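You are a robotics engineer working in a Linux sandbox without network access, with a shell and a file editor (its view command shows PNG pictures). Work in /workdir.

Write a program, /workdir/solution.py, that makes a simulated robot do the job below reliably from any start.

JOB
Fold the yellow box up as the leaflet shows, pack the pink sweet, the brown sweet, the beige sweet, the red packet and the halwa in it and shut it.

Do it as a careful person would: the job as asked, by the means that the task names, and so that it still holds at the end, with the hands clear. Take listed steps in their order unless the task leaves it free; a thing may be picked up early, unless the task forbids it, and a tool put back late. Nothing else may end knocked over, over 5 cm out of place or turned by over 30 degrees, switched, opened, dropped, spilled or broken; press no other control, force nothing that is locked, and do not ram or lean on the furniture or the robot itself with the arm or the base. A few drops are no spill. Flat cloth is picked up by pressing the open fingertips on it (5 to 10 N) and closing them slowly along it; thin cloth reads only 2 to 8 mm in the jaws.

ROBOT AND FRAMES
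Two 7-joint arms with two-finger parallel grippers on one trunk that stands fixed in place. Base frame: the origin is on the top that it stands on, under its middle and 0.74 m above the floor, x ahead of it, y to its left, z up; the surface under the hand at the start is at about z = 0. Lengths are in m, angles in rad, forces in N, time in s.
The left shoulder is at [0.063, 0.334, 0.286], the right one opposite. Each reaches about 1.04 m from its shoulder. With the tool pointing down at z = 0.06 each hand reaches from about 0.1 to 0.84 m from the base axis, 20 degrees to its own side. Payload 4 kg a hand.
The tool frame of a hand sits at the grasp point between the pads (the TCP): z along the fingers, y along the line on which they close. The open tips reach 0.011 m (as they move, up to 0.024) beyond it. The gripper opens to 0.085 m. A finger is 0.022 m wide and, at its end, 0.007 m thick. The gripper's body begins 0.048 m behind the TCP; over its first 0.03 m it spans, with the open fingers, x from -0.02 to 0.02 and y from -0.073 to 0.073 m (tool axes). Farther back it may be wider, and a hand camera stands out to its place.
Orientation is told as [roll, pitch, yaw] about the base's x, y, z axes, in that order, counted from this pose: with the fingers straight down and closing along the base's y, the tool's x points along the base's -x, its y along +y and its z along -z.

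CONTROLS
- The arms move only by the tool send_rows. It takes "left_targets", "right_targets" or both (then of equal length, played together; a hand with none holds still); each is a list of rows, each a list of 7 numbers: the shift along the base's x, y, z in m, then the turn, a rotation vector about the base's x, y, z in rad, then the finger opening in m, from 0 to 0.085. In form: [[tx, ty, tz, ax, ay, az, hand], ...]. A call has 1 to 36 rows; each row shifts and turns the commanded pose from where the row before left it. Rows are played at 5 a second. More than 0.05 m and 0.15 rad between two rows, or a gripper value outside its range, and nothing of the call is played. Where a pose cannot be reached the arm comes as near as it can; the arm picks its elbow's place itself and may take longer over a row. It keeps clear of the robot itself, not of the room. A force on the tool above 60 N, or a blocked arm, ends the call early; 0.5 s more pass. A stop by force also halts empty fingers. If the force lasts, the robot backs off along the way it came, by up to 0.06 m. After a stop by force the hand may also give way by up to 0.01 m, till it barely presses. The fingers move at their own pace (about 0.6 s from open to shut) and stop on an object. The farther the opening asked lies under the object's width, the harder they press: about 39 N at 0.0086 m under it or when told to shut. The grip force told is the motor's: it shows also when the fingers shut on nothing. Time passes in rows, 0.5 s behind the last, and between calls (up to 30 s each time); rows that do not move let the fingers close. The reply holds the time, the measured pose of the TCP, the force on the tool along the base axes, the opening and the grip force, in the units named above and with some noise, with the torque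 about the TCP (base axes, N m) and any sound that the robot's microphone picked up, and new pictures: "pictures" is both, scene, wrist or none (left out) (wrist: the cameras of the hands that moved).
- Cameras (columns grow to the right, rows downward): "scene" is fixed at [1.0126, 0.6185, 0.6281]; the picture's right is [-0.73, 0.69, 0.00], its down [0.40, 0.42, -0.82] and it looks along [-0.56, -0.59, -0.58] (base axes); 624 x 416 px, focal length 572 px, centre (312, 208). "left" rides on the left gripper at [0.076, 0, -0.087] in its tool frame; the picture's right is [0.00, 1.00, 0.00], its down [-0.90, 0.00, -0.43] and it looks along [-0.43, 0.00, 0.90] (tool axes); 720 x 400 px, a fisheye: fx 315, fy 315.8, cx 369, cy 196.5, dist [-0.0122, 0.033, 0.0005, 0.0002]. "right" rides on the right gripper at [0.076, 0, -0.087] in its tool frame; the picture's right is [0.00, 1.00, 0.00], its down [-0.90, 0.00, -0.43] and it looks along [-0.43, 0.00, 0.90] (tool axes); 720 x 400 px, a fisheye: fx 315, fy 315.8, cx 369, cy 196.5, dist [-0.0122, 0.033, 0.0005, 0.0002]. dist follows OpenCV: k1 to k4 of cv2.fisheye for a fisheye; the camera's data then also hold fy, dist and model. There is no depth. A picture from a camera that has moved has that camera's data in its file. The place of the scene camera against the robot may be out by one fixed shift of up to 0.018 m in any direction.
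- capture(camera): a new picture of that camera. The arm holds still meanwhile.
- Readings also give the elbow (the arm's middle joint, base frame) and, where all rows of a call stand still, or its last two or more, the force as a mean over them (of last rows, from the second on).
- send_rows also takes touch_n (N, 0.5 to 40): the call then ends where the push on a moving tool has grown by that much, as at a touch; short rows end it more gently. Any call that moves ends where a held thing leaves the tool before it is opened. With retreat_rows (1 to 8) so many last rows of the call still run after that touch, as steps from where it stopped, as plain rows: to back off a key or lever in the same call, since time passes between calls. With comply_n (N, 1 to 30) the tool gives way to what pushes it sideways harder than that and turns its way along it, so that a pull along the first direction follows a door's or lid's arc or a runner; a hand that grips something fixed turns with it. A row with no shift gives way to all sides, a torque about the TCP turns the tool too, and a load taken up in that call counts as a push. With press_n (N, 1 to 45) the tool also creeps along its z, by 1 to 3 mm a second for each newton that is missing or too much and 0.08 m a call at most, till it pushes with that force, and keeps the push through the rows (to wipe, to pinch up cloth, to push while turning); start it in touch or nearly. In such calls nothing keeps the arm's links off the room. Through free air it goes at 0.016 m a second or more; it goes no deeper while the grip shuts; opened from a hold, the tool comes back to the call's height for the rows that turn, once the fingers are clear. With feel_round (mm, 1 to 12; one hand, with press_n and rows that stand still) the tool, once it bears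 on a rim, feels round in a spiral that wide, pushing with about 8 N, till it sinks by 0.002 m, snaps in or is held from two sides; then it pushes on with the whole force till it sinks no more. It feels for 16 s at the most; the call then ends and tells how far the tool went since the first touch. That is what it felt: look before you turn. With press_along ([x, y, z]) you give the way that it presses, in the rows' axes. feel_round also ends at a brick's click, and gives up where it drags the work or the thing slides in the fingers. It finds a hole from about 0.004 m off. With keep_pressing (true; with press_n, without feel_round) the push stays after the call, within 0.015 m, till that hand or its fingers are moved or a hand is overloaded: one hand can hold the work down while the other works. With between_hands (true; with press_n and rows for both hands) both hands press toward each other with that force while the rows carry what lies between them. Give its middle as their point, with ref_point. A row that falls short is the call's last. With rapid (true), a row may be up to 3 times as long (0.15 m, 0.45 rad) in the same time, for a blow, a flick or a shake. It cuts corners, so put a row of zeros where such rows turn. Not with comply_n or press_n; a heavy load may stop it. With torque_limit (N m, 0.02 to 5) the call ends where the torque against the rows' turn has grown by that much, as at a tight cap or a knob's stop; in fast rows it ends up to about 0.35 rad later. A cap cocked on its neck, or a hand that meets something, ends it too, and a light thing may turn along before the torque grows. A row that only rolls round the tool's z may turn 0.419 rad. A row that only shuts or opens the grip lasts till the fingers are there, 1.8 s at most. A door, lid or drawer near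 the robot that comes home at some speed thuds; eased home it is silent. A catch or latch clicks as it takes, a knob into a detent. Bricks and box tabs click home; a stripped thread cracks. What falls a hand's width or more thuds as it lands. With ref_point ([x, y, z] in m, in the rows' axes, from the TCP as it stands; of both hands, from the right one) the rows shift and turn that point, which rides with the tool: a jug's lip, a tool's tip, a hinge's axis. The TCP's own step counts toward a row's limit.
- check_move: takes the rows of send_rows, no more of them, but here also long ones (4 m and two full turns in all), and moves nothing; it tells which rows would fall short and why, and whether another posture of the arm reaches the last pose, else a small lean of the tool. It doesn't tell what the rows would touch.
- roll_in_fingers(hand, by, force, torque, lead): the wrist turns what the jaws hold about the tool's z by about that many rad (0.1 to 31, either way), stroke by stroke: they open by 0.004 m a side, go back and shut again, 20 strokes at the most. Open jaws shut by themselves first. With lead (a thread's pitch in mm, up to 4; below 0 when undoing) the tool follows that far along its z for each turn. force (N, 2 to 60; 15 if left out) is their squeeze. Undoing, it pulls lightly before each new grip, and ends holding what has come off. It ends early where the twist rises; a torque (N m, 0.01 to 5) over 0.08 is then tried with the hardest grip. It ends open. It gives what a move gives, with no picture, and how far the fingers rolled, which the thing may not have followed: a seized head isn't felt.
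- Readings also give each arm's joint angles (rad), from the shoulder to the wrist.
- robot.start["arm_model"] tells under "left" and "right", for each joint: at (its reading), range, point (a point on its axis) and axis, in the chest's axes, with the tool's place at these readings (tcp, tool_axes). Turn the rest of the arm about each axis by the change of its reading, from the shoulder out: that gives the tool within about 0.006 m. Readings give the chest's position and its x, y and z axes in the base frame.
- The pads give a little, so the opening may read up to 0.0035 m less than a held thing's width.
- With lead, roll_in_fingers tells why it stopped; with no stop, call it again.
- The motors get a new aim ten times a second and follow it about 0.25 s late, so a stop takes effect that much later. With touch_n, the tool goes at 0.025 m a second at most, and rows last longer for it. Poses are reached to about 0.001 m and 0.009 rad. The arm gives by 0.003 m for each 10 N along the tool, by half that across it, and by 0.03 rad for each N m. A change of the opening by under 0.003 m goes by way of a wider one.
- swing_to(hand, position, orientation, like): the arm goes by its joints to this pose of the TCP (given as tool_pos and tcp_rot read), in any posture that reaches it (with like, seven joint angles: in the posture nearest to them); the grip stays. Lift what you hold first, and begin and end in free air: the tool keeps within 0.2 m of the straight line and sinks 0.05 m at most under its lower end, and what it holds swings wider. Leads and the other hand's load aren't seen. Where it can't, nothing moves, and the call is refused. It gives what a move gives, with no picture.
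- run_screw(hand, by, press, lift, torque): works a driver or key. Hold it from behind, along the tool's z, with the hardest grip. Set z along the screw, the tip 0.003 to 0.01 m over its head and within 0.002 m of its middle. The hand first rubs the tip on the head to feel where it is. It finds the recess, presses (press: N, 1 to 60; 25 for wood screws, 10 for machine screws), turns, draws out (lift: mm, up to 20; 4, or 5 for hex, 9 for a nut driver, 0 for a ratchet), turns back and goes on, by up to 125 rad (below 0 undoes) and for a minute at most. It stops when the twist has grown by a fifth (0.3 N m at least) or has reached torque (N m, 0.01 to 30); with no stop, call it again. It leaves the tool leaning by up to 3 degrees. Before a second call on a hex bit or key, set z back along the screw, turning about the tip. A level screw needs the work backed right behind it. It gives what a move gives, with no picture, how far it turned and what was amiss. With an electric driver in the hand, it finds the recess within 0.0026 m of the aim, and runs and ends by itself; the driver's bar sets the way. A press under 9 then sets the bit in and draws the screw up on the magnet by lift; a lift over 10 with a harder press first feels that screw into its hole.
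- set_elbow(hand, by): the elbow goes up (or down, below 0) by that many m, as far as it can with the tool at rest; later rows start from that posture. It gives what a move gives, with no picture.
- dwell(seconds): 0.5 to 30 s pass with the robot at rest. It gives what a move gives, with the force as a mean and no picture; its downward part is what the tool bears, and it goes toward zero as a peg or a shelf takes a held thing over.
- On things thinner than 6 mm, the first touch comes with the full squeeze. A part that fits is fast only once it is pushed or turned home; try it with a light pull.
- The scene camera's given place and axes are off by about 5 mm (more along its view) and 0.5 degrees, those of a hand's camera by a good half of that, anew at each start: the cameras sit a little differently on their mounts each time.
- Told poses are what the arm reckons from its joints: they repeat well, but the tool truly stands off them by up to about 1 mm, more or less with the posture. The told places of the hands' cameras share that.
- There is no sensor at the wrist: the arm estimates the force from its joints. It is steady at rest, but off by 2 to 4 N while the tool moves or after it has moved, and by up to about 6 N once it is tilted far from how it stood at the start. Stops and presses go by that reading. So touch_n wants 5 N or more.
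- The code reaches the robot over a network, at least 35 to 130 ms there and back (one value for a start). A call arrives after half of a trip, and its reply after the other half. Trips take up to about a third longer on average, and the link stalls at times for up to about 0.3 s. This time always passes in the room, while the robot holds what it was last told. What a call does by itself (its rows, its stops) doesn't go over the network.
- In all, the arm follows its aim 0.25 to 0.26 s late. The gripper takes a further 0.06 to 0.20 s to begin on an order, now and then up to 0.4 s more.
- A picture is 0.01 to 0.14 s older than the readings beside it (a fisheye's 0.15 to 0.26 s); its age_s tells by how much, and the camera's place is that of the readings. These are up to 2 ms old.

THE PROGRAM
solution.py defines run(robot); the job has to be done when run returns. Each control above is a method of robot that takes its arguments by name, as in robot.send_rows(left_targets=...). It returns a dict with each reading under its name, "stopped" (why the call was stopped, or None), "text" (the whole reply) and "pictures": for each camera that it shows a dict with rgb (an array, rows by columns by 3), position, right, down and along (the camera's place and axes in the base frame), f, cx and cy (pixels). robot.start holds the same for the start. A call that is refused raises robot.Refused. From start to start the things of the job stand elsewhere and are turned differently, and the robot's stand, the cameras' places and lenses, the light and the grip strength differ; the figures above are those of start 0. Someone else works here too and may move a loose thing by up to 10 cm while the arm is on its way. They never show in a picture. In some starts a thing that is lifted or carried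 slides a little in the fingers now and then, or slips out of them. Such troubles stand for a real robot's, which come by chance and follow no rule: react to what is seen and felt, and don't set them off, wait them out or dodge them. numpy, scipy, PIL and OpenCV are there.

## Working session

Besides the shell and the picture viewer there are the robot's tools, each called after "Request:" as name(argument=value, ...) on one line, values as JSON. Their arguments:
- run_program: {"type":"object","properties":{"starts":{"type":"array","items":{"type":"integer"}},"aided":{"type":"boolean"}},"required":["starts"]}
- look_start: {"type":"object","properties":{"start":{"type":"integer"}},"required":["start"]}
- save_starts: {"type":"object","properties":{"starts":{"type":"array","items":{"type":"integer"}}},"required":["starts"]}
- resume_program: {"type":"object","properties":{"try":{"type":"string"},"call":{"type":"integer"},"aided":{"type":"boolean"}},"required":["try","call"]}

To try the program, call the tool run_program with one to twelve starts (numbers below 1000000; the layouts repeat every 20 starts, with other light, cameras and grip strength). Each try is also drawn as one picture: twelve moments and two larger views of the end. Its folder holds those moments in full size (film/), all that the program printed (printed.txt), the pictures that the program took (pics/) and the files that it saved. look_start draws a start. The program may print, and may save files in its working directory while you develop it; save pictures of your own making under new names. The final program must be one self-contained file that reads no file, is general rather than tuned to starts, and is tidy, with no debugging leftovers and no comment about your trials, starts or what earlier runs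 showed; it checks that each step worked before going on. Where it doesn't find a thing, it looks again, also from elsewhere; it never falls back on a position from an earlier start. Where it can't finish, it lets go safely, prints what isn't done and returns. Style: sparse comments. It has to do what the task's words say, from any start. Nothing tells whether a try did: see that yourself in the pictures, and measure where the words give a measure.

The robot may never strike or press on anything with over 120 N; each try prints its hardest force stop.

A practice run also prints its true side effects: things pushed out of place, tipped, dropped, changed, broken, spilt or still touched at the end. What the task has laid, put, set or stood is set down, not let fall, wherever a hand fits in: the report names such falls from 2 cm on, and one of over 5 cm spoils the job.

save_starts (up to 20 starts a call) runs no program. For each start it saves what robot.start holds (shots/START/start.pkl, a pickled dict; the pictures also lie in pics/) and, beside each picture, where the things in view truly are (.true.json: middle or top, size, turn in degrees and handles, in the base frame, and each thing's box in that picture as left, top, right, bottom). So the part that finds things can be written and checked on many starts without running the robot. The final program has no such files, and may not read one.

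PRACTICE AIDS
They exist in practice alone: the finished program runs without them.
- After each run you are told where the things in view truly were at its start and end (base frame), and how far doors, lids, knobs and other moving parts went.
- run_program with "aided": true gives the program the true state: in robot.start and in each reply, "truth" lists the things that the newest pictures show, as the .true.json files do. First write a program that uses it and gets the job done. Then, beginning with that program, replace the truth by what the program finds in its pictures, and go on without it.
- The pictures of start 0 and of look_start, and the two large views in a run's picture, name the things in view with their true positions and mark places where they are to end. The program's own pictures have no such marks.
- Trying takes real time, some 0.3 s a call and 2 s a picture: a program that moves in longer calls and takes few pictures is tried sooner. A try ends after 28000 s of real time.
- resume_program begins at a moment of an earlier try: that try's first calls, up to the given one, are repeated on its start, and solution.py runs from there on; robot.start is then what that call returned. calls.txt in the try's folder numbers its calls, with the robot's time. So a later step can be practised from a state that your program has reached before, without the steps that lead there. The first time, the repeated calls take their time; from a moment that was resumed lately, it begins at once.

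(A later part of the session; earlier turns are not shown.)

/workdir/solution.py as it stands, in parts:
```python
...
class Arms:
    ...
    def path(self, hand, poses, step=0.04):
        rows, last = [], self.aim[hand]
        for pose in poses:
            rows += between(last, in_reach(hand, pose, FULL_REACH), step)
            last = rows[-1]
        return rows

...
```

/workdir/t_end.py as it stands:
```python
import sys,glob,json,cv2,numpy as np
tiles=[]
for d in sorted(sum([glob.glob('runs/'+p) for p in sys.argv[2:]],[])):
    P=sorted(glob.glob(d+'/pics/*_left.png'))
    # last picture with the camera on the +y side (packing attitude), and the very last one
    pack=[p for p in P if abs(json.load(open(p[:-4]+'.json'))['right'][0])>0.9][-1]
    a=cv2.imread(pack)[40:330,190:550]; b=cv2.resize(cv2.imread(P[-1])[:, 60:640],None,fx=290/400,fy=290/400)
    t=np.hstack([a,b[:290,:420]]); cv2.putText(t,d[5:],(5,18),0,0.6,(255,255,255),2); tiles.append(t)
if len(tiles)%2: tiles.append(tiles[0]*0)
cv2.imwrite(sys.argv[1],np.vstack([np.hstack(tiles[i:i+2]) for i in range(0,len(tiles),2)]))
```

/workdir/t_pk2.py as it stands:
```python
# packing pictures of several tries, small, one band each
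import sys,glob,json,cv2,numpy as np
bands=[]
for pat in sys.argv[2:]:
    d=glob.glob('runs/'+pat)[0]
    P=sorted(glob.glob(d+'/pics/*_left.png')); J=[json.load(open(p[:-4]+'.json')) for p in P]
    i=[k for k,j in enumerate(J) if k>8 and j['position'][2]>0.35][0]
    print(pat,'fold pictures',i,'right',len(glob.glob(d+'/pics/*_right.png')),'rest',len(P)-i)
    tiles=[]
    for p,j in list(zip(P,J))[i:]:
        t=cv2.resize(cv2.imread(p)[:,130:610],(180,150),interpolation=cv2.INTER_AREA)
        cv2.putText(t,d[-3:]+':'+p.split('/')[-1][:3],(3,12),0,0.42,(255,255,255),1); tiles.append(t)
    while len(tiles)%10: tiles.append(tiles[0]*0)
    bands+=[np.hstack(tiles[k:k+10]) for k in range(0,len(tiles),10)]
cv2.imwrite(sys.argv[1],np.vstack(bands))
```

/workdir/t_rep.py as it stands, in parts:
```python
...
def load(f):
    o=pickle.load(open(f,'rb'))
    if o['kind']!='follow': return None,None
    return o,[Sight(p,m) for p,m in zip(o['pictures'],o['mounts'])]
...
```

View /workdir/v/pk.png

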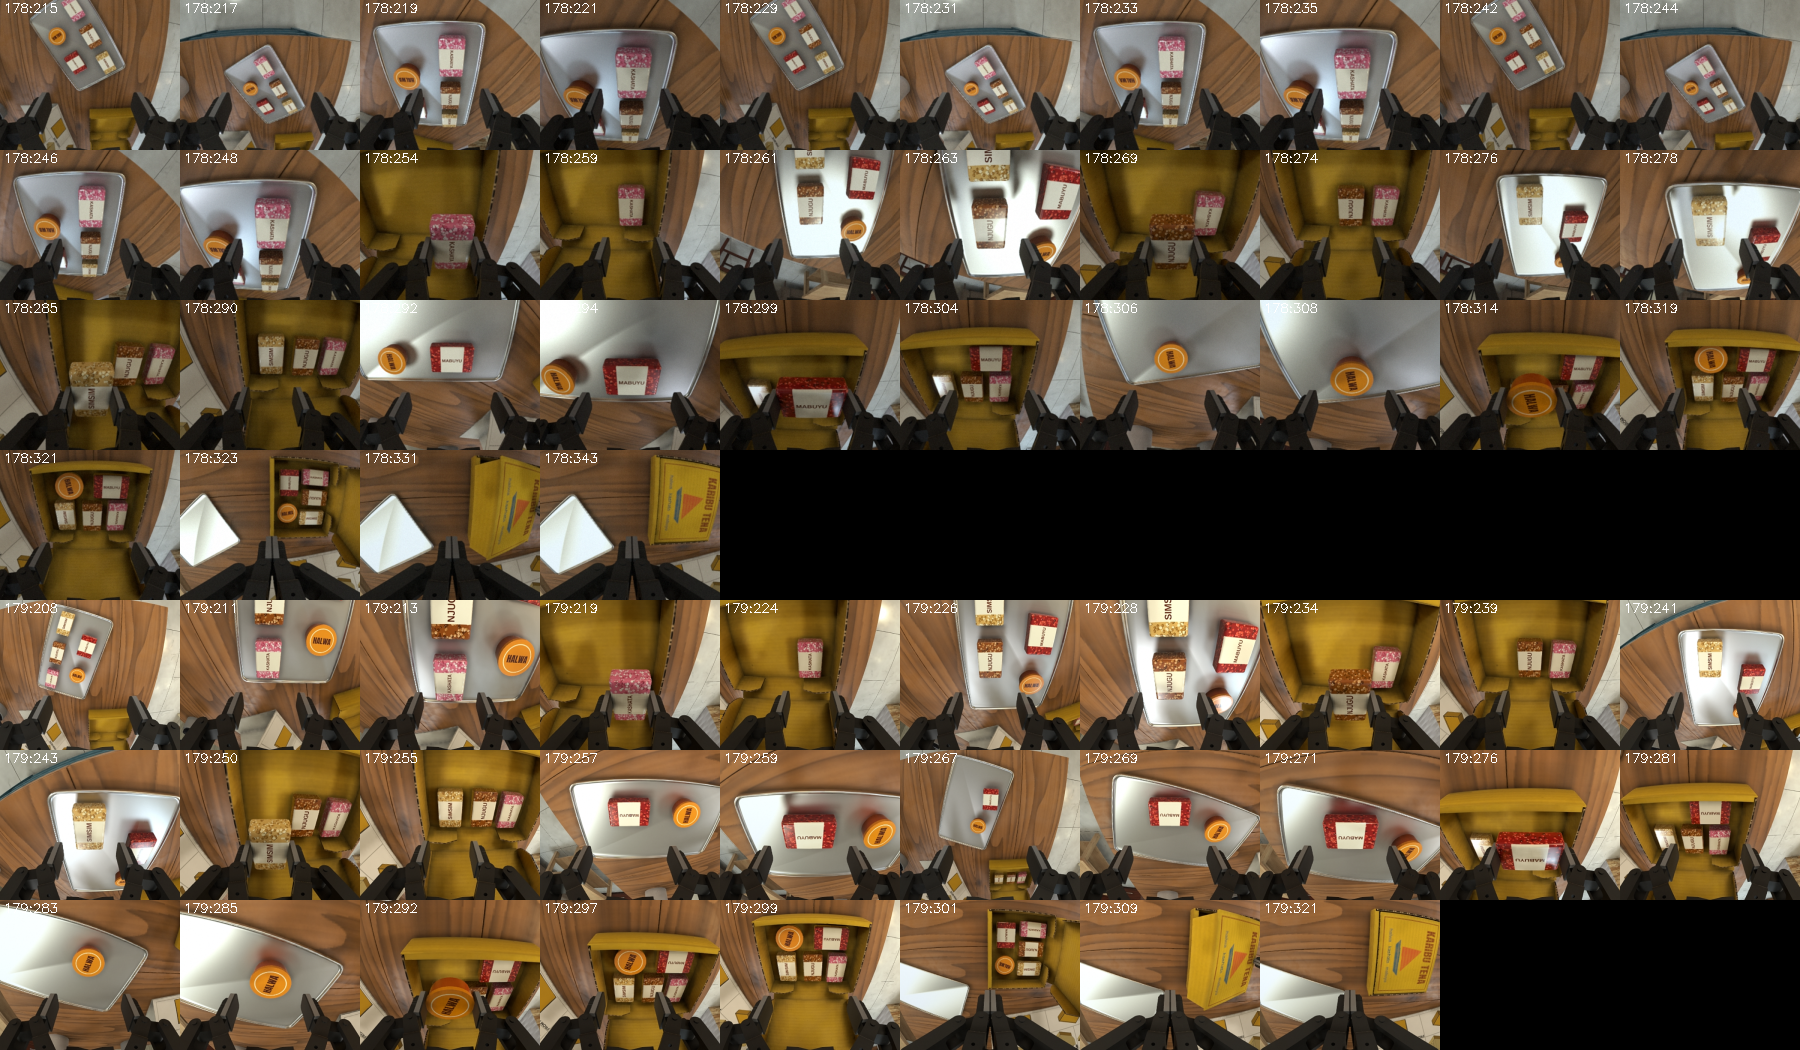

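Request:
run_program(starts=[180,181,182,183,184,185,186,187,189])

```text
start 180: the program ran to its end; ended at 648 s after 278 calls; force stops 0; side effects: none; picture: runs/063_start180/film.png
truly, at the start (base frame, m): yellow box middle [0.544, -0.019, 0.002], turned -167.0 degrees; sweet middle [0.582, 0.283, 0.014], turned -177.0 degrees; yellow box inside top [0.544, -0.021, 0.003], turned -167.0 degrees; sweet middle [0.487, 0.277, 0.014], turned -177.0 degrees; sweet middle [0.392, 0.272, 0.013], turned -177.0 degrees; red packet middle [0.436, 0.356, 0.014], turned -177.0 degrees; halwa middle [0.535, 0.362, 0.015], turned 93.0 degrees; sweet box leaflet middle [0.224, -0.055, 0.133], turned 93.0 degrees; yellow box right front ear middle [0.403, 0.059, 0.002], turned to -0.0 degrees (shut 90.0, open 0.0); yellow box right side middle [0.426, -0.046, 0.002], turned to 0.0 degrees (shut 90.0, open 0.0); yellow box front wall middle [0.521, 0.084, 0.002], turned to -0.0 degrees (shut 90.0, open 0.0); yellow box wall top middle [0.515, 0.111, 0.002], turned to -0.0 degrees (shut 90.0, open 0.0); yellow box inner wall middle [0.509, 0.137, 0.002], turned to 0.0 degrees (shut 90.0, open 0.0); sweet tray middle [0.488, 0.319, 0.005], turned 93.0 degrees; yellow box right back ear middle [0.45, -0.148, 0.002], turned to 0.0 degrees (shut 90.0, open 0.0); yellow box back wall middle [0.567, -0.122, 0.002], turned to -0.0 degrees (shut 90.0, open 0.0)
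truly, at the end (base frame, m): yellow box inside top [0.578, -0.045, 0.003], turned 180.0 degrees; yellow box wall top middle [0.579, 0.035, 0.05], turned to 83.1 degrees (shut 90.0, open 0.0); yellow box front wall middle [0.579, 0.038, 0.026], turned to 89.5 degrees (shut 90.0, open 0.0); yellow box inner wall middle [0.579, 0.032, 0.027], turned to 97.2 degrees (shut 90.0, open 0.0); yellow box lid flap middle [0.579, 0.028, 0.028], turned to 87.2 degrees (shut 90.0, open 0.0); yellow box lid middle [0.578, -0.049, 0.048], turned to 91.5 degrees (shut 90.0, open 0.0); yellow box back wall middle [0.578, -0.125, 0.026], turned to 89.3 degrees (shut 90.0, open 0.0); yellow box left back ear middle [0.648, -0.122, 0.026], turned to 89.5 degrees (shut 90.0, open 0.0); yellow box right lid wing middle [0.488, -0.046, 0.03], turned to 94.5 degrees (shut 90.0, open 0.0); yellow box right side middle [0.482, -0.043, 0.026], turned to 89.2 degrees (shut 90.0, open 0.0); yellow box left lid wing middle [0.668, -0.047, 0.03], turned to 95.9 degrees (shut 90.0, open 0.0); yellow box left side middle [0.675, -0.044, 0.026], turned to 89.2 degrees (shut 90.0, open 0.0); sweet tray middle [0.488, 0.319, 0.005], turned 93.0 degrees; sweet box leaflet middle [0.224, -0.055, 0.133], turned 93.0 degrees
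truly, parts that move: yellow box right front ear turns from 90 (shut) to 0 (open) degrees: -0 at the start, -64.4 to 144.9 on the way, 89.6 at the end; yellow box right side turns from 90 (shut) to 0 (open) degrees: 0 at the start, 0 to 156.5 on the way, 89.2 at the end; yellow box front wall turns from 90 (shut) to 0 (open) degrees: -0 at the start, -0.3 to 91.3 on the way, 89.5 at the end; yellow box wall top turns from 90 (shut) to 0 (open) degrees: -0 at the start, -0 to 90.8 on the way, 83.1 at the end; yellow box inner wall turns from 90 (shut) to 0 (open) degrees: 0 at the start, -0.4 to 145.7 on the way, 97.2 at the end; yellow box right back ear turns from 90 (shut) to 0 (open) degrees: 0 at the start, -64.3 to 145.8 on the way, 89.5 at the end; yellow box back wall turns from 90 (shut) to 0 (open) degrees: -0 at the start, -0.7 to 90.5 on the way, 89.3 at the end; yellow box right lid wing turns from 90 (shut) to 0 (open) degrees: 0 at the start, 0 to 161 on the way, 94.5 at the end
The box is folded, packed and shut.

start 181: the program ran to its end; ended at 650 s after 275 calls; force stops 0; side effects: none; picture: runs/063_start181/film.png
truly, at the start (base frame, m): yellow box middle [0.553, -0.084, 0.002], turned -152.0 degrees; sweet middle [0.465, 0.377, 0.014], turned 179.0 degrees; yellow box inside top [0.554, -0.086, 0.003], turned -152.0 degrees; sweet middle [0.37, 0.378, 0.014], turned 179.0 degrees; sweet middle [0.275, 0.38, 0.013], turned 179.0 degrees; red packet middle [0.324, 0.461, 0.014], turned 179.0 degrees; halwa middle [0.424, 0.459, 0.015], turned 89.0 degrees; sweet box leaflet middle [0.265, -0.082, 0.133], turned 97.0 degrees; yellow box right front ear middle [0.396, -0.046, 0.002], turned to -0.0 degrees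 (shut 90.0, open 0.0); yellow box inner wall middle [0.479, 0.057, 0.002], turned to -0.0 degrees (shut 90.0, open 0.0); yellow box wall top middle [0.491, 0.033, 0.002], turned to -0.0 degrees (shut 90.0, open 0.0); yellow box front wall middle [0.504, 0.009, 0.002], turned to -0.0 degrees (shut 90.0, open 0.0); sweet tray middle [0.373, 0.42, 0.005], turned 89.0 degrees; yellow box right side middle [0.446, -0.141, 0.002], turned to 0.0 degrees (shut 90.0, open 0.0); yellow box left front ear middle [0.61, 0.067, 0.002], turned to -0.0 degrees (shut 90.0, open 0.0); yellow box right back ear middle [0.496, -0.234, 0.002], turned to 0.0 degrees (shut 90.0, open 0.0)
truly, at the end (base frame, m): yellow box inside top [0.575, -0.05, 0.003], turned 180.0 degrees; yellow box wall top middle [0.575, 0.03, 0.05], turned to 83.5 degrees (shut 90.0, open 0.0); yellow box front wall middle [0.576, 0.033, 0.026], turned to 89.5 degrees (shut 90.0, open 0.0); yellow box inner wall middle [0.575, 0.027, 0.027], turned to 96.7 degrees (shut 90.0, open 0.0); yellow box lid flap middle [0.575, 0.023, 0.027], turned to 86.3 degrees (shut 90.0, open 0.0); yellow box lid middle [0.575, -0.055, 0.048], turned to 92.4 degrees (shut 90.0, open 0.0); yellow box back wall middle [0.575, -0.131, 0.026], turned to 88.8 degrees (shut 90.0, open 0.0); yellow box left back ear middle [0.645, -0.127, 0.026], turned to 89.5 degrees (shut 90.0, open 0.0); yellow box right lid wing middle [0.485, -0.052, 0.03], turned to 96.2 degrees (shut 90.0, open 0.0); yellow box right side middle [0.478, -0.048, 0.026], turned to 89.3 degrees (shut 90.0, open 0.0); yellow box left lid wing middle [0.665, -0.052, 0.03], turned to 97.0 degrees (shut 90.0, open 0.0); yellow box left side middle [0.672, -0.049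, 0.026], turned to 89.3 degrees (shut 90.0, open 0.0); sweet box leaflet middle [0.265, -0.082, 0.133], turned 97.0 degrees; sweet tray middle [0.373, 0.42, 0.005], turned 89.0 degrees
truly, parts that move: yellow box right front ear turns from 90 (shut) to 0 (open) degrees: -0 at the start, -55.9 to 148.2 on the way, 89.6 at the end; yellow box inner wall turns from 90 (shut) to 0 (open) degrees: -0 at the start, -0.3 to 146.2 on the way, 96.7 at the end; yellow box wall top turns from 90 (shut) to 0 (open) degrees: -0 at the start, -0 to 90.6 on the way, 83.5 at the end; yellow box front wall turns from 90 (shut) to 0 (open) degrees: -0 at the start, -0.3 to 90.8 on the way, 89.5 at the end; yellow box right side turns from 90 (shut) to 0 (open) degrees: 0 at the start, 0 to 153.9 on the way, 89.3 at the end; yellow box left front ear turns from 90 (shut) to 0 (open) degrees: -0 at the start, -68.1 to 144.3 on the way, 89.6 at the end; yellow box right back ear turns from 90 (shut) to 0 (open) degrees: 0 at the start, -55.9 to 143.3 on the way, 89.5 at the end; yellow box back wall turns from 90 (shut) to 0 (open) degrees: -0 at the start, -0.2 to 90.5 on the way, 88.8 at the end
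The box is folded, packed and shut.

start 182: the program ran to its end; ended at 732 s after 309 calls; force stops 0; side effects: none; picture: runs/063_start182/film.png
truly, at the start (base frame, m): yellow box middle [0.575, 0.099, 0.002], turned -36.0 degrees; sweet middle [0.558, 0.49, 0.014], turned 180.0 degrees; yellow box inside top [0.576, 0.101, 0.003], turned -36.0 degrees; sweet middle [0.463, 0.49, 0.014], turned 180.0 degrees; sweet middle [0.368, 0.49, 0.013], turned 180.0 degrees; red packet middle [0.416, 0.572, 0.014], turned 180.0 degrees; halwa middle [0.516, 0.572, 0.015], turned 90.0 degrees; sweet box leaflet middle [0.268, 0.014, 0.133], turned 75.0 degrees; yellow box left front ear middle [0.414, 0.084, 0.002], turned to -0.0 degrees (shut 90.0, open 0.0); yellow box front wall middle [0.512, 0.014, 0.002], turned to -0.0 degrees (shut 90.0, open 0.0); yellow box left side middle [0.477, 0.171, 0.002], turned to 0.0 degrees (shut 90.0, open 0.0); yellow box wall top middle [0.496, -0.008, 0.002], turned to -0.0 degrees (shut 90.0, open 0.0); yellow box inner wall middle [0.48, -0.03, 0.002], turned to -0.0 degrees (shut 90.0, open 0.0); sweet tray middle [0.466, 0.532, 0.005], turned 90.0 degrees; yellow box left back ear middle [0.54, 0.256, 0.002], turned to 0.0 degrees (shut 90.0, open 0.0); yellow box right front ear middle [0.608, -0.058, 0.002], turned to -0.0 degrees (shut 90.0, open 0.0)
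truly, at the end (base frame, m): yellow box inside top [0.575, -0.045, 0.003], turned -179.0 degrees; yellow box wall top middle [0.574, 0.035, 0.05], turned to 84.8 degrees (shut 90.0, open 0.0); yellow box front wall middle [0.574, 0.038, 0.026], turned to 89.4 degrees (shut 90.0, open 0.0); yellow box inner wall middle [0.574, 0.031, 0.027], turned to 94.3 degrees (shut 90.0, open 0.0); yellow box lid flap middle [0.574, 0.027, 0.026], turned to 85.7 degrees (shut 90.0, open 0.0); yellow box lid middle [0.575, -0.05, 0.047], turned to 94.0 degrees (shut 90.0, open 0.0); yellow box back wall middle [0.576, -0.126, 0.026], turned to 87.5 degrees (shut 90.0, open 0.0); yellow box left back ear middle [0.646, -0.121, 0.026], turned to 89.4 degrees (shut 90.0, open 0.0); yellow box right side middle [0.478, -0.045, 0.026], turned to 89.5 degrees (shut 90.0, open 0.0); yellow box left lid wing middle [0.663, -0.047, 0.029], turned to 101.9 degrees (shut 90.0, open 0.0); yellow box left side middle [0.672, -0.042, 0.026], turned to 89.5 degrees (shut 90.0, open 0.0); sweet box leaflet middle [0.268, 0.014, 0.133], turned 75.0 degrees
truly, parts that move: yellow box left front ear turns from 90 (shut) to 0 (open) degrees: -0 at the start, -68.7 to 145.5 on the way, 89.6 at the end; yellow box front wall turns from 90 (shut) to 0 (open) degrees: -0 at the start, -0.3 to 90.6 on the way, 89.4 at the end; yellow box left side turns from 90 (shut) to 0 (open) degrees: 0 at the start, 0 to 157.8 on the way, 89.5 at the end; yellow box wall top turns from 90 (shut) to 0 (open) degrees: -0 at the start, -0 to 90.7 on the way, 84.8 at the end; yellow box inner wall turns from 90 (shut) to 0 (open) degrees: -0 at the start, -0.6 to 144.3 on the way, 94.3 at the end; yellow box left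 back ear turns from 90 (shut) to 0 (open) degrees: 0 at the start, -68.6 to 145.2 on the way, 89.4 at the end; yellow box right front ear turns from 90 (shut) to 0 (open) degrees: -0 at the start, -69.9 to 144.8 on the way, 89.6 at the end; yellow box right side turns from 90 (shut) to 0 (open) degrees: 0 at the start, 0 to 158.2 on the way, 89.5 at the end
The box is folded, packed and shut.

start 183: the program ran to its end; ended at 633 s after 271 calls; force stops 0; side effects: none; picture: runs/063_start183/film.png
truly, at the start (base frame, m): yellow box middle [0.54, -0.046, 0.002], turned 171.0 degrees; sweet middle [0.517, 0.307, 0.014], turned 154.0 degrees; yellow box inside top [0.54, -0.047, 0.003], turned 171.0 degrees; sweet middle [0.432, 0.348, 0.014], turned 154.0 degrees; sweet middle [0.347, 0.39, 0.013], turned 154.0 degrees; red packet middle [0.426, 0.443, 0.014], turned 154.0 degrees; halwa middle [0.516, 0.399, 0.015], turned 64.0 degrees; sweet box leaflet middle [0.196, -0.007, 0.133], turned 89.0 degrees; yellow box right front ear middle [0.439, 0.08, 0.002], turned to -0.0 degrees (shut 90.0, open 0.0); yellow box right side middle [0.421, -0.026, 0.002], turned to 0.0 degrees (shut 90.0, open 0.0); yellow box right back ear middle [0.404, -0.13, 0.002], turned to 0.0 degrees (shut 90.0, open 0.0); yellow box front wall middle [0.558, 0.059, 0.002], turned to -0.0 degrees (shut 90.0, open 0.0); yellow box wall top middle [0.562, 0.086, 0.002], turned to -0.0 degrees (shut 90.0, open 0.0); sweet tray middle [0.453, 0.385, 0.005], turned 64.0 degrees; yellow box inner wall middle [0.567, 0.112, 0.002], turned to -0.0 degrees (shut 90.0, open 0.0); yellow box back wall middle [0.523, -0.15, 0.002], turned to -0.0 degrees (shut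 90.0, open 0.0)
truly, at the end (base frame, m): yellow box inside top [0.575, -0.046, 0.003], turned -180.0 degrees; yellow box wall top middle [0.574, 0.034, 0.05], turned to 84.2 degrees (shut 90.0, open 0.0); yellow box front wall middle [0.574, 0.037, 0.026], turned to 89.4 degrees (shut 90.0, open 0.0); yellow box inner wall middle [0.574, 0.03, 0.027], turned to 94.9 degrees (shut 90.0, open 0.0); yellow box lid flap middle [0.574, 0.026, 0.025], turned to 87.1 degrees (shut 90.0, open 0.0); yellow box lid middle [0.575, -0.051, 0.047], turned to 92.9 degrees (shut 90.0, open 0.0); yellow box back wall middle [0.575, -0.127, 0.026], turned to 88.8 degrees (shut 90.0, open 0.0); yellow box left back ear middle [0.645, -0.123, 0.026], turned to 89.5 degrees (shut 90.0, open 0.0); yellow box right side middle [0.478, -0.045, 0.026], turned to 89.4 degrees (shut 90.0, open 0.0); yellow box left lid wing middle [0.664, -0.048, 0.029], turned to 97.3 degrees (shut 90.0, open 0.0); yellow box left side middle [0.672, -0.044, 0.026], turned to 89.4 degrees (shut 90.0, open 0.0); sweet tray middle [0.453, 0.385, 0.005], turned 64.0 degrees; sweet box leaflet middle [0.196, -0.007, 0.133], turned 89.0 degrees
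truly, parts that move: yellow box right front ear turns from 90 (shut) to 0 (open) degrees: -0 at the start, -62.7 to 145.9 on the way, 89.6 at the end; yellow box right side turns from 90 (shut) to 0 (open) degrees: 0 at the start, 0 to 156 on the way, 89.4 at the end; yellow box right back ear turns from 90 (shut) to 0 (open) degrees: 0 at the start, -62.7 to 142.4 on the way, 89.5 at the end; yellow box front wall turns from 90 (shut) to 0 (open) degrees: -0 at the start, -0.3 to 90.7 on the way, 89.4 at the end; yellow box wall top turns from 90 (shut) to 0 (open) degrees: -0 at the start, -0 to 90.6 on the way, 84.2 at the end; yellow box inner wall turns from 90 (shut) to 0 (open) degrees: -0 at the start, -0.3 to 144.2 on the way, 94.9 at the end; yellow box back wall turns from 90 (shut) to 0 (open) degrees: -0 at the start, -0.1 to 90.5 on the way, 88.8 at the end; yellow box lid turns from 90 (shut) to 0 (open) degrees: 0 at the start, -0.1 to 92.9 on the way, 92.9 at the end
The box is folded, packed and shut.

start 184: the program ran to its end; ended at 648 s after 266 calls; force stops 0; side effects: none; picture: runs/063_start184/film.png
truly, at the start (base frame, m): yellow box middle [0.536, -0.065, 0.002], turned -170.0 degrees; sweet middle [0.61, 0.363, 0.014], turned -126.0 degrees; yellow box inside top [0.536, -0.067, 0.003], turned -170.0 degrees; sweet middle [0.554, 0.286, 0.014], turned -126.0 degrees; sweet middle [0.499, 0.209, 0.013], turned -126.0 degrees; red packet middle [0.46, 0.296, 0.014], turned -126.0 degrees; halwa middle [0.519, 0.377, 0.015], turned 144.0 degrees; sweet box leaflet middle [0.217, -0.054, 0.133], turned 86.0 degrees; sweet tray middle [0.522, 0.313, 0.005], turned 144.0 degrees; yellow box right front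 ear middle [0.398, 0.019, 0.002], turned to -0.0 degrees (shut 90.0, open 0.0); yellow box right side middle [0.417, -0.087, 0.002], turned to 0.0 degrees (shut 90.0, open 0.0); yellow box front wall middle [0.517, 0.039, 0.002], turned to -0.0 degrees (shut 90.0, open 0.0); yellow box wall top middle [0.512, 0.066, 0.002], turned to -0.0 degrees (shut 90.0, open 0.0); yellow box right back ear middle [0.437, -0.19, 0.002], turned to 0.0 degrees (shut 90.0, open 0.0); yellow box inner wall middle [0.507, 0.092, 0.002], turned to 0.0 degrees (shut 90.0, open 0.0); yellow box back wall middle [0.555, -0.169, 0.002], turned to -0.0 degrees (shut 90.0, open 0.0)
truly, at the end (base frame, m): yellow box inside top [0.576, -0.046, 0.003], turned -179.0 degrees; yellow box wall top middle [0.575, 0.034, 0.05], turned to 83.5 degrees (shut 90.0, open 0.0); yellow box front wall middle [0.575, 0.038, 0.026], turned to 89.4 degrees (shut 90.0, open 0.0); yellow box inner wall middle [0.575, 0.031, 0.027], turned to 95.7 degrees (shut 90.0, open 0.0); yellow box lid flap middle [0.575, 0.027, 0.027], turned to 87.8 degrees (shut 90.0, open 0.0); yellow box lid middle [0.576, -0.05, 0.048], turned to 92.1 degrees (shut 90.0, open 0.0); yellow box back wall middle [0.577, -0.126, 0.026], turned to 89.0 degrees (shut 90.0, open 0.0); yellow box left back ear middle [0.646, -0.122, 0.026], turned to 89.5 degrees (shut 90.0, open 0.0); yellow box right side middle [0.479, -0.045, 0.026], turned to 89.3 degrees (shut 90.0, open 0.0); yellow box left lid wing middle [0.665, -0.046, 0.03], turned to 97.4 degrees (shut 90.0, open 0.0); yellow box left side middle [0.673, -0.043, 0.026], turned to 89.3 degrees (shut 90.0, open 0.0); sweet tray middle [0.522, 0.313, 0.005], turned 144.0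 degrees; sweet box leaflet middle [0.217, -0.054, 0.133], turned 86.0 degrees
truly, parts that move: yellow box right front ear turns from 90 (shut) to 0 (open) degrees: -0 at the start, -59.7 to 145.6 on the way, 89.6 at the end; yellow box right side turns from 90 (shut) to 0 (open) degrees: 0 at the start, 0 to 155 on the way, 89.3 at the end; yellow box front wall turns from 90 (shut) to 0 (open) degrees: -0 at the start, -0.3 to 91.2 on the way, 89.4 at the end; yellow box wall top turns from 90 (shut) to 0 (open) degrees: -0 at the start, -0 to 90.4 on the way, 83.5 at the end; yellow box right back ear turns from 90 (shut) to 0 (open) degrees: 0 at the start, -59.7 to 145.4 on the way, 89.5 at the end; yellow box inner wall turns from 90 (shut) to 0 (open) degrees: 0 at the start, -0.4 to 145.1 on the way, 95.7 at the end; yellow box back wall turns from 90 (shut) to 0 (open) degrees: -0 at the start, -0.1 to 90.5 on the way, 89 at the end; yellow box lid turns from 90 (shut) to 0 (open) degrees: 0 at the start, -0.2 to 92.1 on the way, 92.1 at the end
The box is folded, packed and shut.

start 185: the program ran to its end; ended at 635 s after 268 calls; force stops 0; side effects: none; picture: runs/063_start185/film.png
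truly, at the start (base frame, m): yellow box middle [0.546, -0.129, 0.002], turned 171.0 degrees; sweet middle [0.453, 0.347, 0.014], turned -25.0 degrees; yellow box inside top [0.545, -0.13, 0.003], turned 171.0 degrees; sweet middle [0.539, 0.307, 0.014], turned -25.0 degrees; sweet middle [0.626, 0.268, 0.013], turned -25.0 degrees; red packet middle [0.548, 0.213, 0.014], turned -25.0 degrees; halwa middle [0.457, 0.255, 0.015], turned -115.0 degrees; sweet box leaflet middle [0.285, -0.135, 0.133], turned 87.0 degrees; yellow box right side middle [0.427, -0.109, 0.002], turned to 0.0 degrees (shut 90.0, open 0.0); yellow box right front ear middle [0.444, -0.003, 0.002], turned to -0.0 degrees (shut 90.0, open 0.0); yellow box right back ear middle [0.41, -0.213, 0.002], turned to 0.0 degrees (shut 90.0, open 0.0); sweet tray middle [0.519, 0.27, 0.005], turned -115.0 degrees; yellow box front wall middle [0.563, -0.024, 0.002], turned to -0.0 degrees (shut 90.0, open 0.0); yellow box back wall middle [0.528, -0.233, 0.002], turned to -0.0 degrees (shut 90.0, open 0.0); yellow box wall top middle [0.567, 0.003, 0.002], turned to -0.0 degrees (shut 90.0, open 0.0); yellow box inner wall middle [0.571, 0.029, 0.002], turned to 0.0 degrees (shut 90.0, open 0.0)
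truly, at the end (base frame, m): yellow box inside top [0.578, -0.042, 0.003], turned 180.0 degrees; yellow box wall top middle [0.578, 0.038, 0.05], turned to 84.2 degrees (shut 90.0, open 0.0); yellow box front wall middle [0.578, 0.041, 0.026], turned to 89.4 degrees (shut 90.0, open 0.0); yellow box inner wall middle [0.578, 0.034, 0.027], turned to 94.9 degrees (shut 90.0, open 0.0); yellow box lid flap middle [0.578, 0.03, 0.027], turned to 86.8 degrees (shut 90.0, open 0.0); yellow box lid middle [0.578, -0.047, 0.048], turned to 93.0 degrees (shut 90.0, open 0.0); yellow box back wall middle [0.578, -0.123, 0.026], turned to 88.2 degrees (shut 90.0, open 0.0); yellow box left back ear middle [0.648, -0.119, 0.026], turned to 89.4 degrees (shut 90.0, open 0.0); yellow box right side middle [0.481, -0.04, 0.026], turned to 89.4 degrees (shut 90.0, open 0.0); yellow box left lid wing middle [0.667, -0.045, 0.03], turned to 98.3 degrees (shut 90.0, open 0.0); yellow box left side middle [0.675, -0.041, 0.026], turned to 89.4 degrees (shut 90.0, open 0.0); sweet tray middle [0.519, 0.27, 0.005], turned -115.0 degrees; sweet box leaflet middle [0.285, -0.135, 0.133], turned 87.0 degrees
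truly, parts that move: yellow box right side turns from 90 (shut) to 0 (open) degrees: 0 at the start, 0 to 154.6 on the way, 89.4 at the end; yellow box right front ear turns from 90 (shut) to 0 (open) degrees: -0 at the start, -58.2 to 143.6 on the way, 89.6 at the end; yellow box right back ear turns from 90 (shut) to 0 (open) degrees: 0 at the start, -58.2 to 142.4 on the way, 89.4 at the end; yellow box front wall turns from 90 (shut) to 0 (open) degrees: -0 at the start, -0.3 to 90.7 on the way, 89.4 at the end; yellow box back wall turns from 90 (shut) to 0 (open) degrees: -0 at the start, -0.3 to 90.5 on the way, 88.2 at the end; yellow box wall top turns from 90 (shut) to 0 (open) degrees: -0 at the start, -0 to 90.3 on the way, 84.2 at the end; yellow box inner wall turns from 90 (shut) to 0 (open) degrees: 0 at the start, -0.4 to 144.2 on the way, 94.9 at the end; yellow box lid turns from 90 (shut) to 0 (open) degrees: 0 at the start, -0.1 to 93 on the way, 93 at the end
The box is folded, packed and shut.

start 186: the program ran to its end; ended at 643 s after 274 calls; force stops 0; side effects: none; picture: runs/063_start186/film.png
truly, at the start (base frame, m): yellow box middle [0.54, -0.089, 0.002], turned -170.0 degrees; sweet middle [0.55, 0.163, 0.014], turned 104.0 degrees; yellow box inside top [0.54, -0.091, 0.003], turned -170.0 degrees; sweet middle [0.527, 0.255, 0.014], turned 104.0 degrees; sweet middle [0.503, 0.347, 0.013], turned 104.0 degrees; red packet middle [0.594, 0.321, 0.014], turned 104.0 degrees; halwa middle [0.619, 0.225, 0.015], turned 14.0 degrees; sweet tray middle [0.568, 0.263, 0.005], turned 14.0 degrees; sweet box leaflet middle [0.235, -0.19, 0.133], turned 92.0 degrees; yellow box right front ear middle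 [0.403, -0.004, 0.002], turned to -0.0 degrees (shut 90.0, open 0.0); yellow box right side middle [0.421, -0.11, 0.002], turned to 0.0 degrees (shut 90.0, open 0.0); yellow box inner wall middle [0.513, 0.068, 0.002], turned to -0.0 degrees (shut 90.0, open 0.0); yellow box front wall middle [0.522, 0.015, 0.002], turned to -0.0 degrees (shut 90.0, open 0.0); yellow box wall top middle [0.518, 0.042, 0.002], turned to -0.0 degrees (shut 90.0, open 0.0); yellow box right back ear middle [0.439, -0.213, 0.002], turned to 0.0 degrees (shut 90.0, open 0.0); yellow box left front ear middle [0.641, 0.037, 0.002], turned to -0.0 degrees (shut 90.0, open 0.0)
truly, at the end (base frame, m): yellow box inside top [0.578, -0.035, 0.003], turned -179.0 degrees; yellow box wall top middle [0.577, 0.045, 0.05], turned to 80.5 degrees (shut 90.0, open 0.0); yellow box front wall middle [0.577, 0.048, 0.026], turned to 89.5 degrees (shut 90.0, open 0.0); yellow box inner wall middle [0.577, 0.041, 0.027], turned to 98.6 degrees (shut 90.0, open 0.0); yellow box lid flap middle [0.577, 0.037, 0.027], turned to 86.4 degrees (shut 90.0, open 0.0); yellow box lid middle [0.578, -0.041, 0.048], turned to 93.3 degrees (shut 90.0, open 0.0); yellow box back wall middle [0.579, -0.116, 0.026], turned to 87.6 degrees (shut 90.0, open 0.0); yellow box left back ear middle [0.649, -0.111, 0.026], turned to 89.4 degrees (shut 90.0, open 0.0); yellow box right side middle [0.481, -0.035, 0.026], turned to 89.4 degrees (shut 90.0, open 0.0); yellow box left lid wing middle [0.669, -0.037, 0.03], turned to 94.5 degrees (shut 90.0, open 0.0); yellow box left side middle [0.675, -0.032, 0.026], turned to 89.4 degrees (shut 90.0, open 0.0); sweet tray middle [0.568, 0.263, 0.005], turned 15.0 degrees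; sweet box leaflet middle [0.235, -0.19, 0.133], turned 92.0 degrees
truly, parts that move: yellow box right front ear turns from 90 (shut) to 0 (open) degrees: -0 at the start, -66.8 to 143.5 on the way, 89.6 at the end; yellow box right side turns from 90 (shut) to 0 (open) degrees: 0 at the start, 0 to 157.2 on the way, 89.4 at the end; yellow box inner wall turns from 90 (shut) to 0 (open) degrees: -0 at the start, -0.6 to 143.5 on the way, 98.6 at the end; yellow box front wall turns from 90 (shut) to 0 (open) degrees: -0 at the start, -0.3 to 91 on the way, 89.5 at the end; yellow box wall top turns from 90 (shut) to 0 (open) degrees: -0 at the start, -0 to 90.6 on the way, 80.5 at the end; yellow box right back ear turns from 90 (shut) to 0 (open) degrees: 0 at the start, -66.7 to 137.9 on the way, 89.4 at the end; yellow box left front ear turns from 90 (shut) to 0 (open) degrees: -0 at the start, -68.1 to 145.3 on the way, 89.6 at the end; yellow box back wall turns from 90 (shut) to 0 (open) degrees: -0 at the start, -0.2 to 90.5 on the way, 87.6 at the end
The box is folded, packed and shut.

start 187: the program ran to its end; ended at 654 s after 267 calls; force stops 0; side effects: none; picture: runs/063_start187/film.png
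truly, at the start (base frame, m): yellow box middle [0.607, -0.142, 0.002], turned -172.0 degrees; sweet middle [0.489, 0.341, 0.014], turned -10.0 degrees; yellow box inside top [0.607, -0.144, 0.003], turned -172.0 degrees; sweet middle [0.582, 0.325, 0.014], turned -10.0 degrees; sweet middle [0.676, 0.308, 0.013], turned -10.0 degrees; red packet middle [0.614, 0.236, 0.014], turned -10.0 degrees; halwa middle [0.516, 0.253, 0.015], turned -100.0 degrees; sweet tray middle [0.572, 0.284, 0.005], turned -100.0 degrees; sweet box leaflet middle [0.27, -0.172, 0.133], turned 101.0 degrees; yellow box right side middle [0.487, -0.158, 0.002], turned to 0.0 degrees (shut 90.0, open 0.0); yellow box right front ear middle [0.473, -0.052, 0.002], turned to -0.0 degrees (shut 90.0, open 0.0); yellow box right back ear middle [0.502, -0.262, 0.002], turned to 0.0 degrees (shut 90.0, open 0.0); yellow box front wall middle [0.593, -0.037, 0.002], turned to -0.0 degrees (shut 90.0, open 0.0); yellow box wall top middle [0.589, -0.01, 0.002], turned to -0.0 degrees (shut 90.0, open 0.0); yellow box inner wall middle [0.586, 0.016, 0.002], turned to -0.0 degrees (shut 90.0, open 0.0); yellow box back wall middle [0.621, -0.247, 0.002], turned to -0.0 degrees (shut 90.0, open 0.0)
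truly, at the end (base frame, m): yellow box inside top [0.575, -0.044, 0.003], turned 180.0 degrees; yellow box wall top middle [0.575, 0.037, 0.05], turned to 84.9 degrees (shut 90.0, open 0.0); yellow box front wall middle [0.575, 0.04, 0.026], turned to 89.4 degrees (shut 90.0, open 0.0); yellow box lid flap middle [0.575, 0.028, 0.028], turned to 87.0 degrees (shut 90.0, open 0.0); yellow box inner wall middle [0.575, 0.033, 0.027], turned to 94.3 degrees (shut 90.0, open 0.0); yellow box lid middle [0.575, -0.049, 0.049], turned to 92.8 degrees (shut 90.0, open 0.0); yellow box back wall middle [0.575, -0.124, 0.026], turned to 88.0 degrees (shut 90.0, open 0.0); yellow box left back ear middle [0.644, -0.12, 0.026], turned to 89.4 degrees (shut 90.0, open 0.0); yellow box right side middle [0.478, -0.042, 0.026], turned to 89.3 degrees (shut 90.0, open 0.0); yellow box left lid wing middle [0.665, -0.046, 0.03], turned to 95.8 degrees (shut 90.0, open 0.0); yellow box left side middle [0.671, -0.042, 0.026], turned to 89.3 degrees (shut 90.0, open 0.0); sweet tray middle [0.572, 0.284, 0.005], turned -100.0 degrees; sweet box leaflet middle [0.27, -0.172, 0.133], turned 101.0 degrees
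truly, parts that move: yellow box right side turns from 90 (shut) to 0 (open) degrees: 0 at the start, 0 to 152.6 on the way, 89.3 at the end; yellow box right front ear turns from 90 (shut) to 0 (open) degrees: -0 at the start, -51.2 to 146.3 on the way, 89.6 at the end; yellow box right back ear turns from 90 (shut) to 0 (open) degrees: 0 at the start, -51.2 to 143.9 on the way, 89.4 at the end; yellow box front wall turns from 90 (shut) to 0 (open) degrees: -0 at the start, -0.3 to 92.1 on the way, 89.4 at the end; yellow box wall top turns from 90 (shut) to 0 (open) degrees: -0 at the start, -0 to 90.7 on the way, 84.9 at the end; yellow box inner wall turns from 90 (shut) to 0 (open) degrees: -0 at the start, -0.4 to 145.2 on the way, 94.3 at the end; yellow box back wall turns from 90 (shut) to 0 (open) degrees: -0 at the start, -0.1 to 90.5 on the way, 88 at the end; yellow box right lid wing turns from 90 (shut) to 0 (open) degrees: 0 at the start, 0 to 161.1 on the way, 94.1 at the end
The box is folded, packed and shut.

start 189: the program ran to its end; ended at 639 s after 281 calls; force stops 0; side effects: none; picture: runs/063_start189/film.png
truly, at the start (base frame, m): yellow box middle [0.543, -0.017, 0.002], turned -147.0 degrees; sweet middle [0.426, 0.342, 0.014], turned 73.0 degrees; yellow box inside top [0.544, -0.018, 0.003], turned -147.0 degrees; sweet middle [0.453, 0.432, 0.014], turned 73.0 degrees; sweet middle [0.481, 0.523, 0.013], turned 73.0 degrees; red packet middle [0.546, 0.453, 0.014], turned 73.0 degrees; halwa middle [0.516, 0.358, 0.015], turned -17.0 degrees; sweet box leaflet middle [0.221, 0.001, 0.133], turned 84.0 degrees; yellow box right front ear middle [0.383, 0.006, 0.002], turned to -0.0 degrees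 (shut 90.0, open 0.0); yellow box wall top middle [0.47, 0.094, 0.002], turned to -0.0 degrees (shut 90.0, open 0.0); yellow box front wall middle [0.485, 0.071, 0.002], turned to -0.0 degrees (shut 90.0, open 0.0); yellow box right side middle [0.442, -0.083, 0.002], turned to -0.0 degrees (shut 90.0, open 0.0); yellow box inner wall middle [0.455, 0.117, 0.002], turned to -0.0 degrees (shut 90.0, open 0.0); sweet tray middle [0.493, 0.417, 0.005], turned -17.0 degrees; yellow box right back ear middle [0.5, -0.171, 0.002], turned to 0.0 degrees (shut 90.0, open 0.0); yellow box left front ear middle [0.584, 0.139, 0.002], turned to -0.0 degrees (shut 90.0, open 0.0)
truly, at the end (base frame, m): yellow box middle [0.577, -0.042, 0.002], turned -180.0 degrees; yellow box inside top [0.577, -0.044, 0.003], turned -180.0 degrees; yellow box wall top middle [0.577, 0.037, 0.05], turned to 84.6 degrees (shut 90.0, open 0.0); yellow box front wall middle [0.577, 0.04, 0.026], turned to 89.4 degrees (shut 90.0, open 0.0); yellow box lid flap middle [0.577, 0.029, 0.028], turned to 88.5 degrees (shut 90.0, open 0.0); yellow box inner wall middle [0.577, 0.033, 0.027], turned to 94.5 degrees (shut 90.0, open 0.0); yellow box lid middle [0.577, -0.048, 0.049], turned to 91.5 degrees (shut 90.0, open 0.0); yellow box back wall middle [0.577, -0.124, 0.026], turned to 89.1 degrees (shut 90.0, open 0.0); yellow box left back ear middle [0.647, -0.12, 0.026], turned to 89.5 degrees (shut 90.0, open 0.0); yellow box right side middle [0.48, -0.042, 0.026], turned to 89.2 degrees (shut 90.0, open 0.0); yellow box left lid wing middle [0.667, -0.044, 0.03], turned to 97.1 degrees (shut 90.0, open 0.0); yellow box left side middle [0.674, -0.042, 0.026], turned to 89.2 degrees (shut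 90.0, open 0.0); sweet box leaflet middle [0.221, 0.001, 0.133], turned 84.0 degrees; sweet tray middle [0.493, 0.417, 0.005], turned -17.0 degrees
truly, parts that move: yellow box right front ear turns from 90 (shut) to 0 (open) degrees: -0 at the start, -60.4 to 145.5 on the way, 89.6 at the end; yellow box wall top turns from 90 (shut) to 0 (open) degrees: -0 at the start, -0 to 90.3 on the way, 84.6 at the end; yellow box front wall turns from 90 (shut) to 0 (open) degrees: -0 at the start, -0.3 to 90.6 on the way, 89.4 at the end; yellow box right side turns from 90 (shut) to 0 (open) degrees: -0 at the start, -0 to 155.3 on the way, 89.2 at the end; yellow box inner wall turns from 90 (shut) to 0 (open) degrees: -0 at the start, -0.4 to 143.5 on the way, 94.5 at the end; yellow box right back ear turns from 90 (shut) to 0 (open) degrees: 0 at the start, -60.4 to 142.6 on the way, 89.5 at the end; yellow box left front ear turns from 90 (shut) to 0 (open) degrees: -0 at the start, -68.2 to 142.7 on the way, 89.6 at the end; yellow box right lid wing turns from 90 (shut) to 0 (open) degrees: 0 at the start, 0 to 165.1 on the way, 97 at the end
The box is folded, packed and shut.
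```

```bash
cd /workdir; cmp solution.py runs/063_start189/solution.py && echo same; python3 t_end.py v/end.png '063_*'; python3 - <<'EOF'
import glob,json,os
for d in sorted(glob.glob('runs/063_*')):
    P=sorted(glob.glob(d+'/pics/*_left.json')); J=[json.load(open(p)) for p in P]; N=[int(os.path.basename(p)[:3]) for p in P]
    i=[k for k,j in enumerate(J) if k>8 and j['position'][2]>0.35][0]
    s=''
    for k in range(i,len(J)):
        x,y,z=J[k]['position']
        c='O' if z>0.35 else ('b' if abs(x-0.577)<0.09 and y<0.11 else ('c' if z<0.175 else 'm'))
        s+=c+(str(N[k+1]-N[k]) if c=='c' else '')
    print(d[5:],i,s)
EOF
python3 t_pk2.py v/pk.png 063_start180 063_start182 063_start186 063_start189; grep -nE "open\(|import (os|pickle|json)|truth|print\(" solution.py
```

```text
same
063_start180 14 Omc5bbmc7bbmc5bbmc7Omc5bbmc5bbbbbb
063_start181 15 Omc5bbmc5bbmc5bbOOmc5bbmc6bbbbbb
063_start182 19 OOmc5bbmc6bbmc5bbmc6bbmc2OOmc5bbbbbb
063_start183 14 Omc5bbmc6bbmc6bbOOmc5bbmc5bbbbbb
063_start184 14 Omc5bbmc6bbmc5bbmc5bbmc5bbbbbb
063_start185 14 Omc5bbmc6bbmc6bbmc5bbmc5bbbbbb
063_start186 14 Obbbbmc2mbbbbmc6bbmc6bbmc6bbbbbb
063_start187 14 Omc5bbmc6bbmc5bbmc5bbmc5bbbbbb
063_start189 15 Omc5bbOOmc5bbmc2mmc5bbmc5bbmc6bbbbbb
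063_start180 fold pictures 14 right 11 rest 28
063_start182 fold pictures 19 right 17 rest 30
063_start186 fold pictures 14 right 11 rest 28
063_start189 fold pictures 15 right 12 rest 30
892:        print('The front wall stands, but not both tabs were heard to click.')
1328:            print(f'Stopped: {trouble}. Not done:', ', '.join(name for name, _ in STEPS[i:]))
1331:        print('The box is folded, packed and shut.')
```

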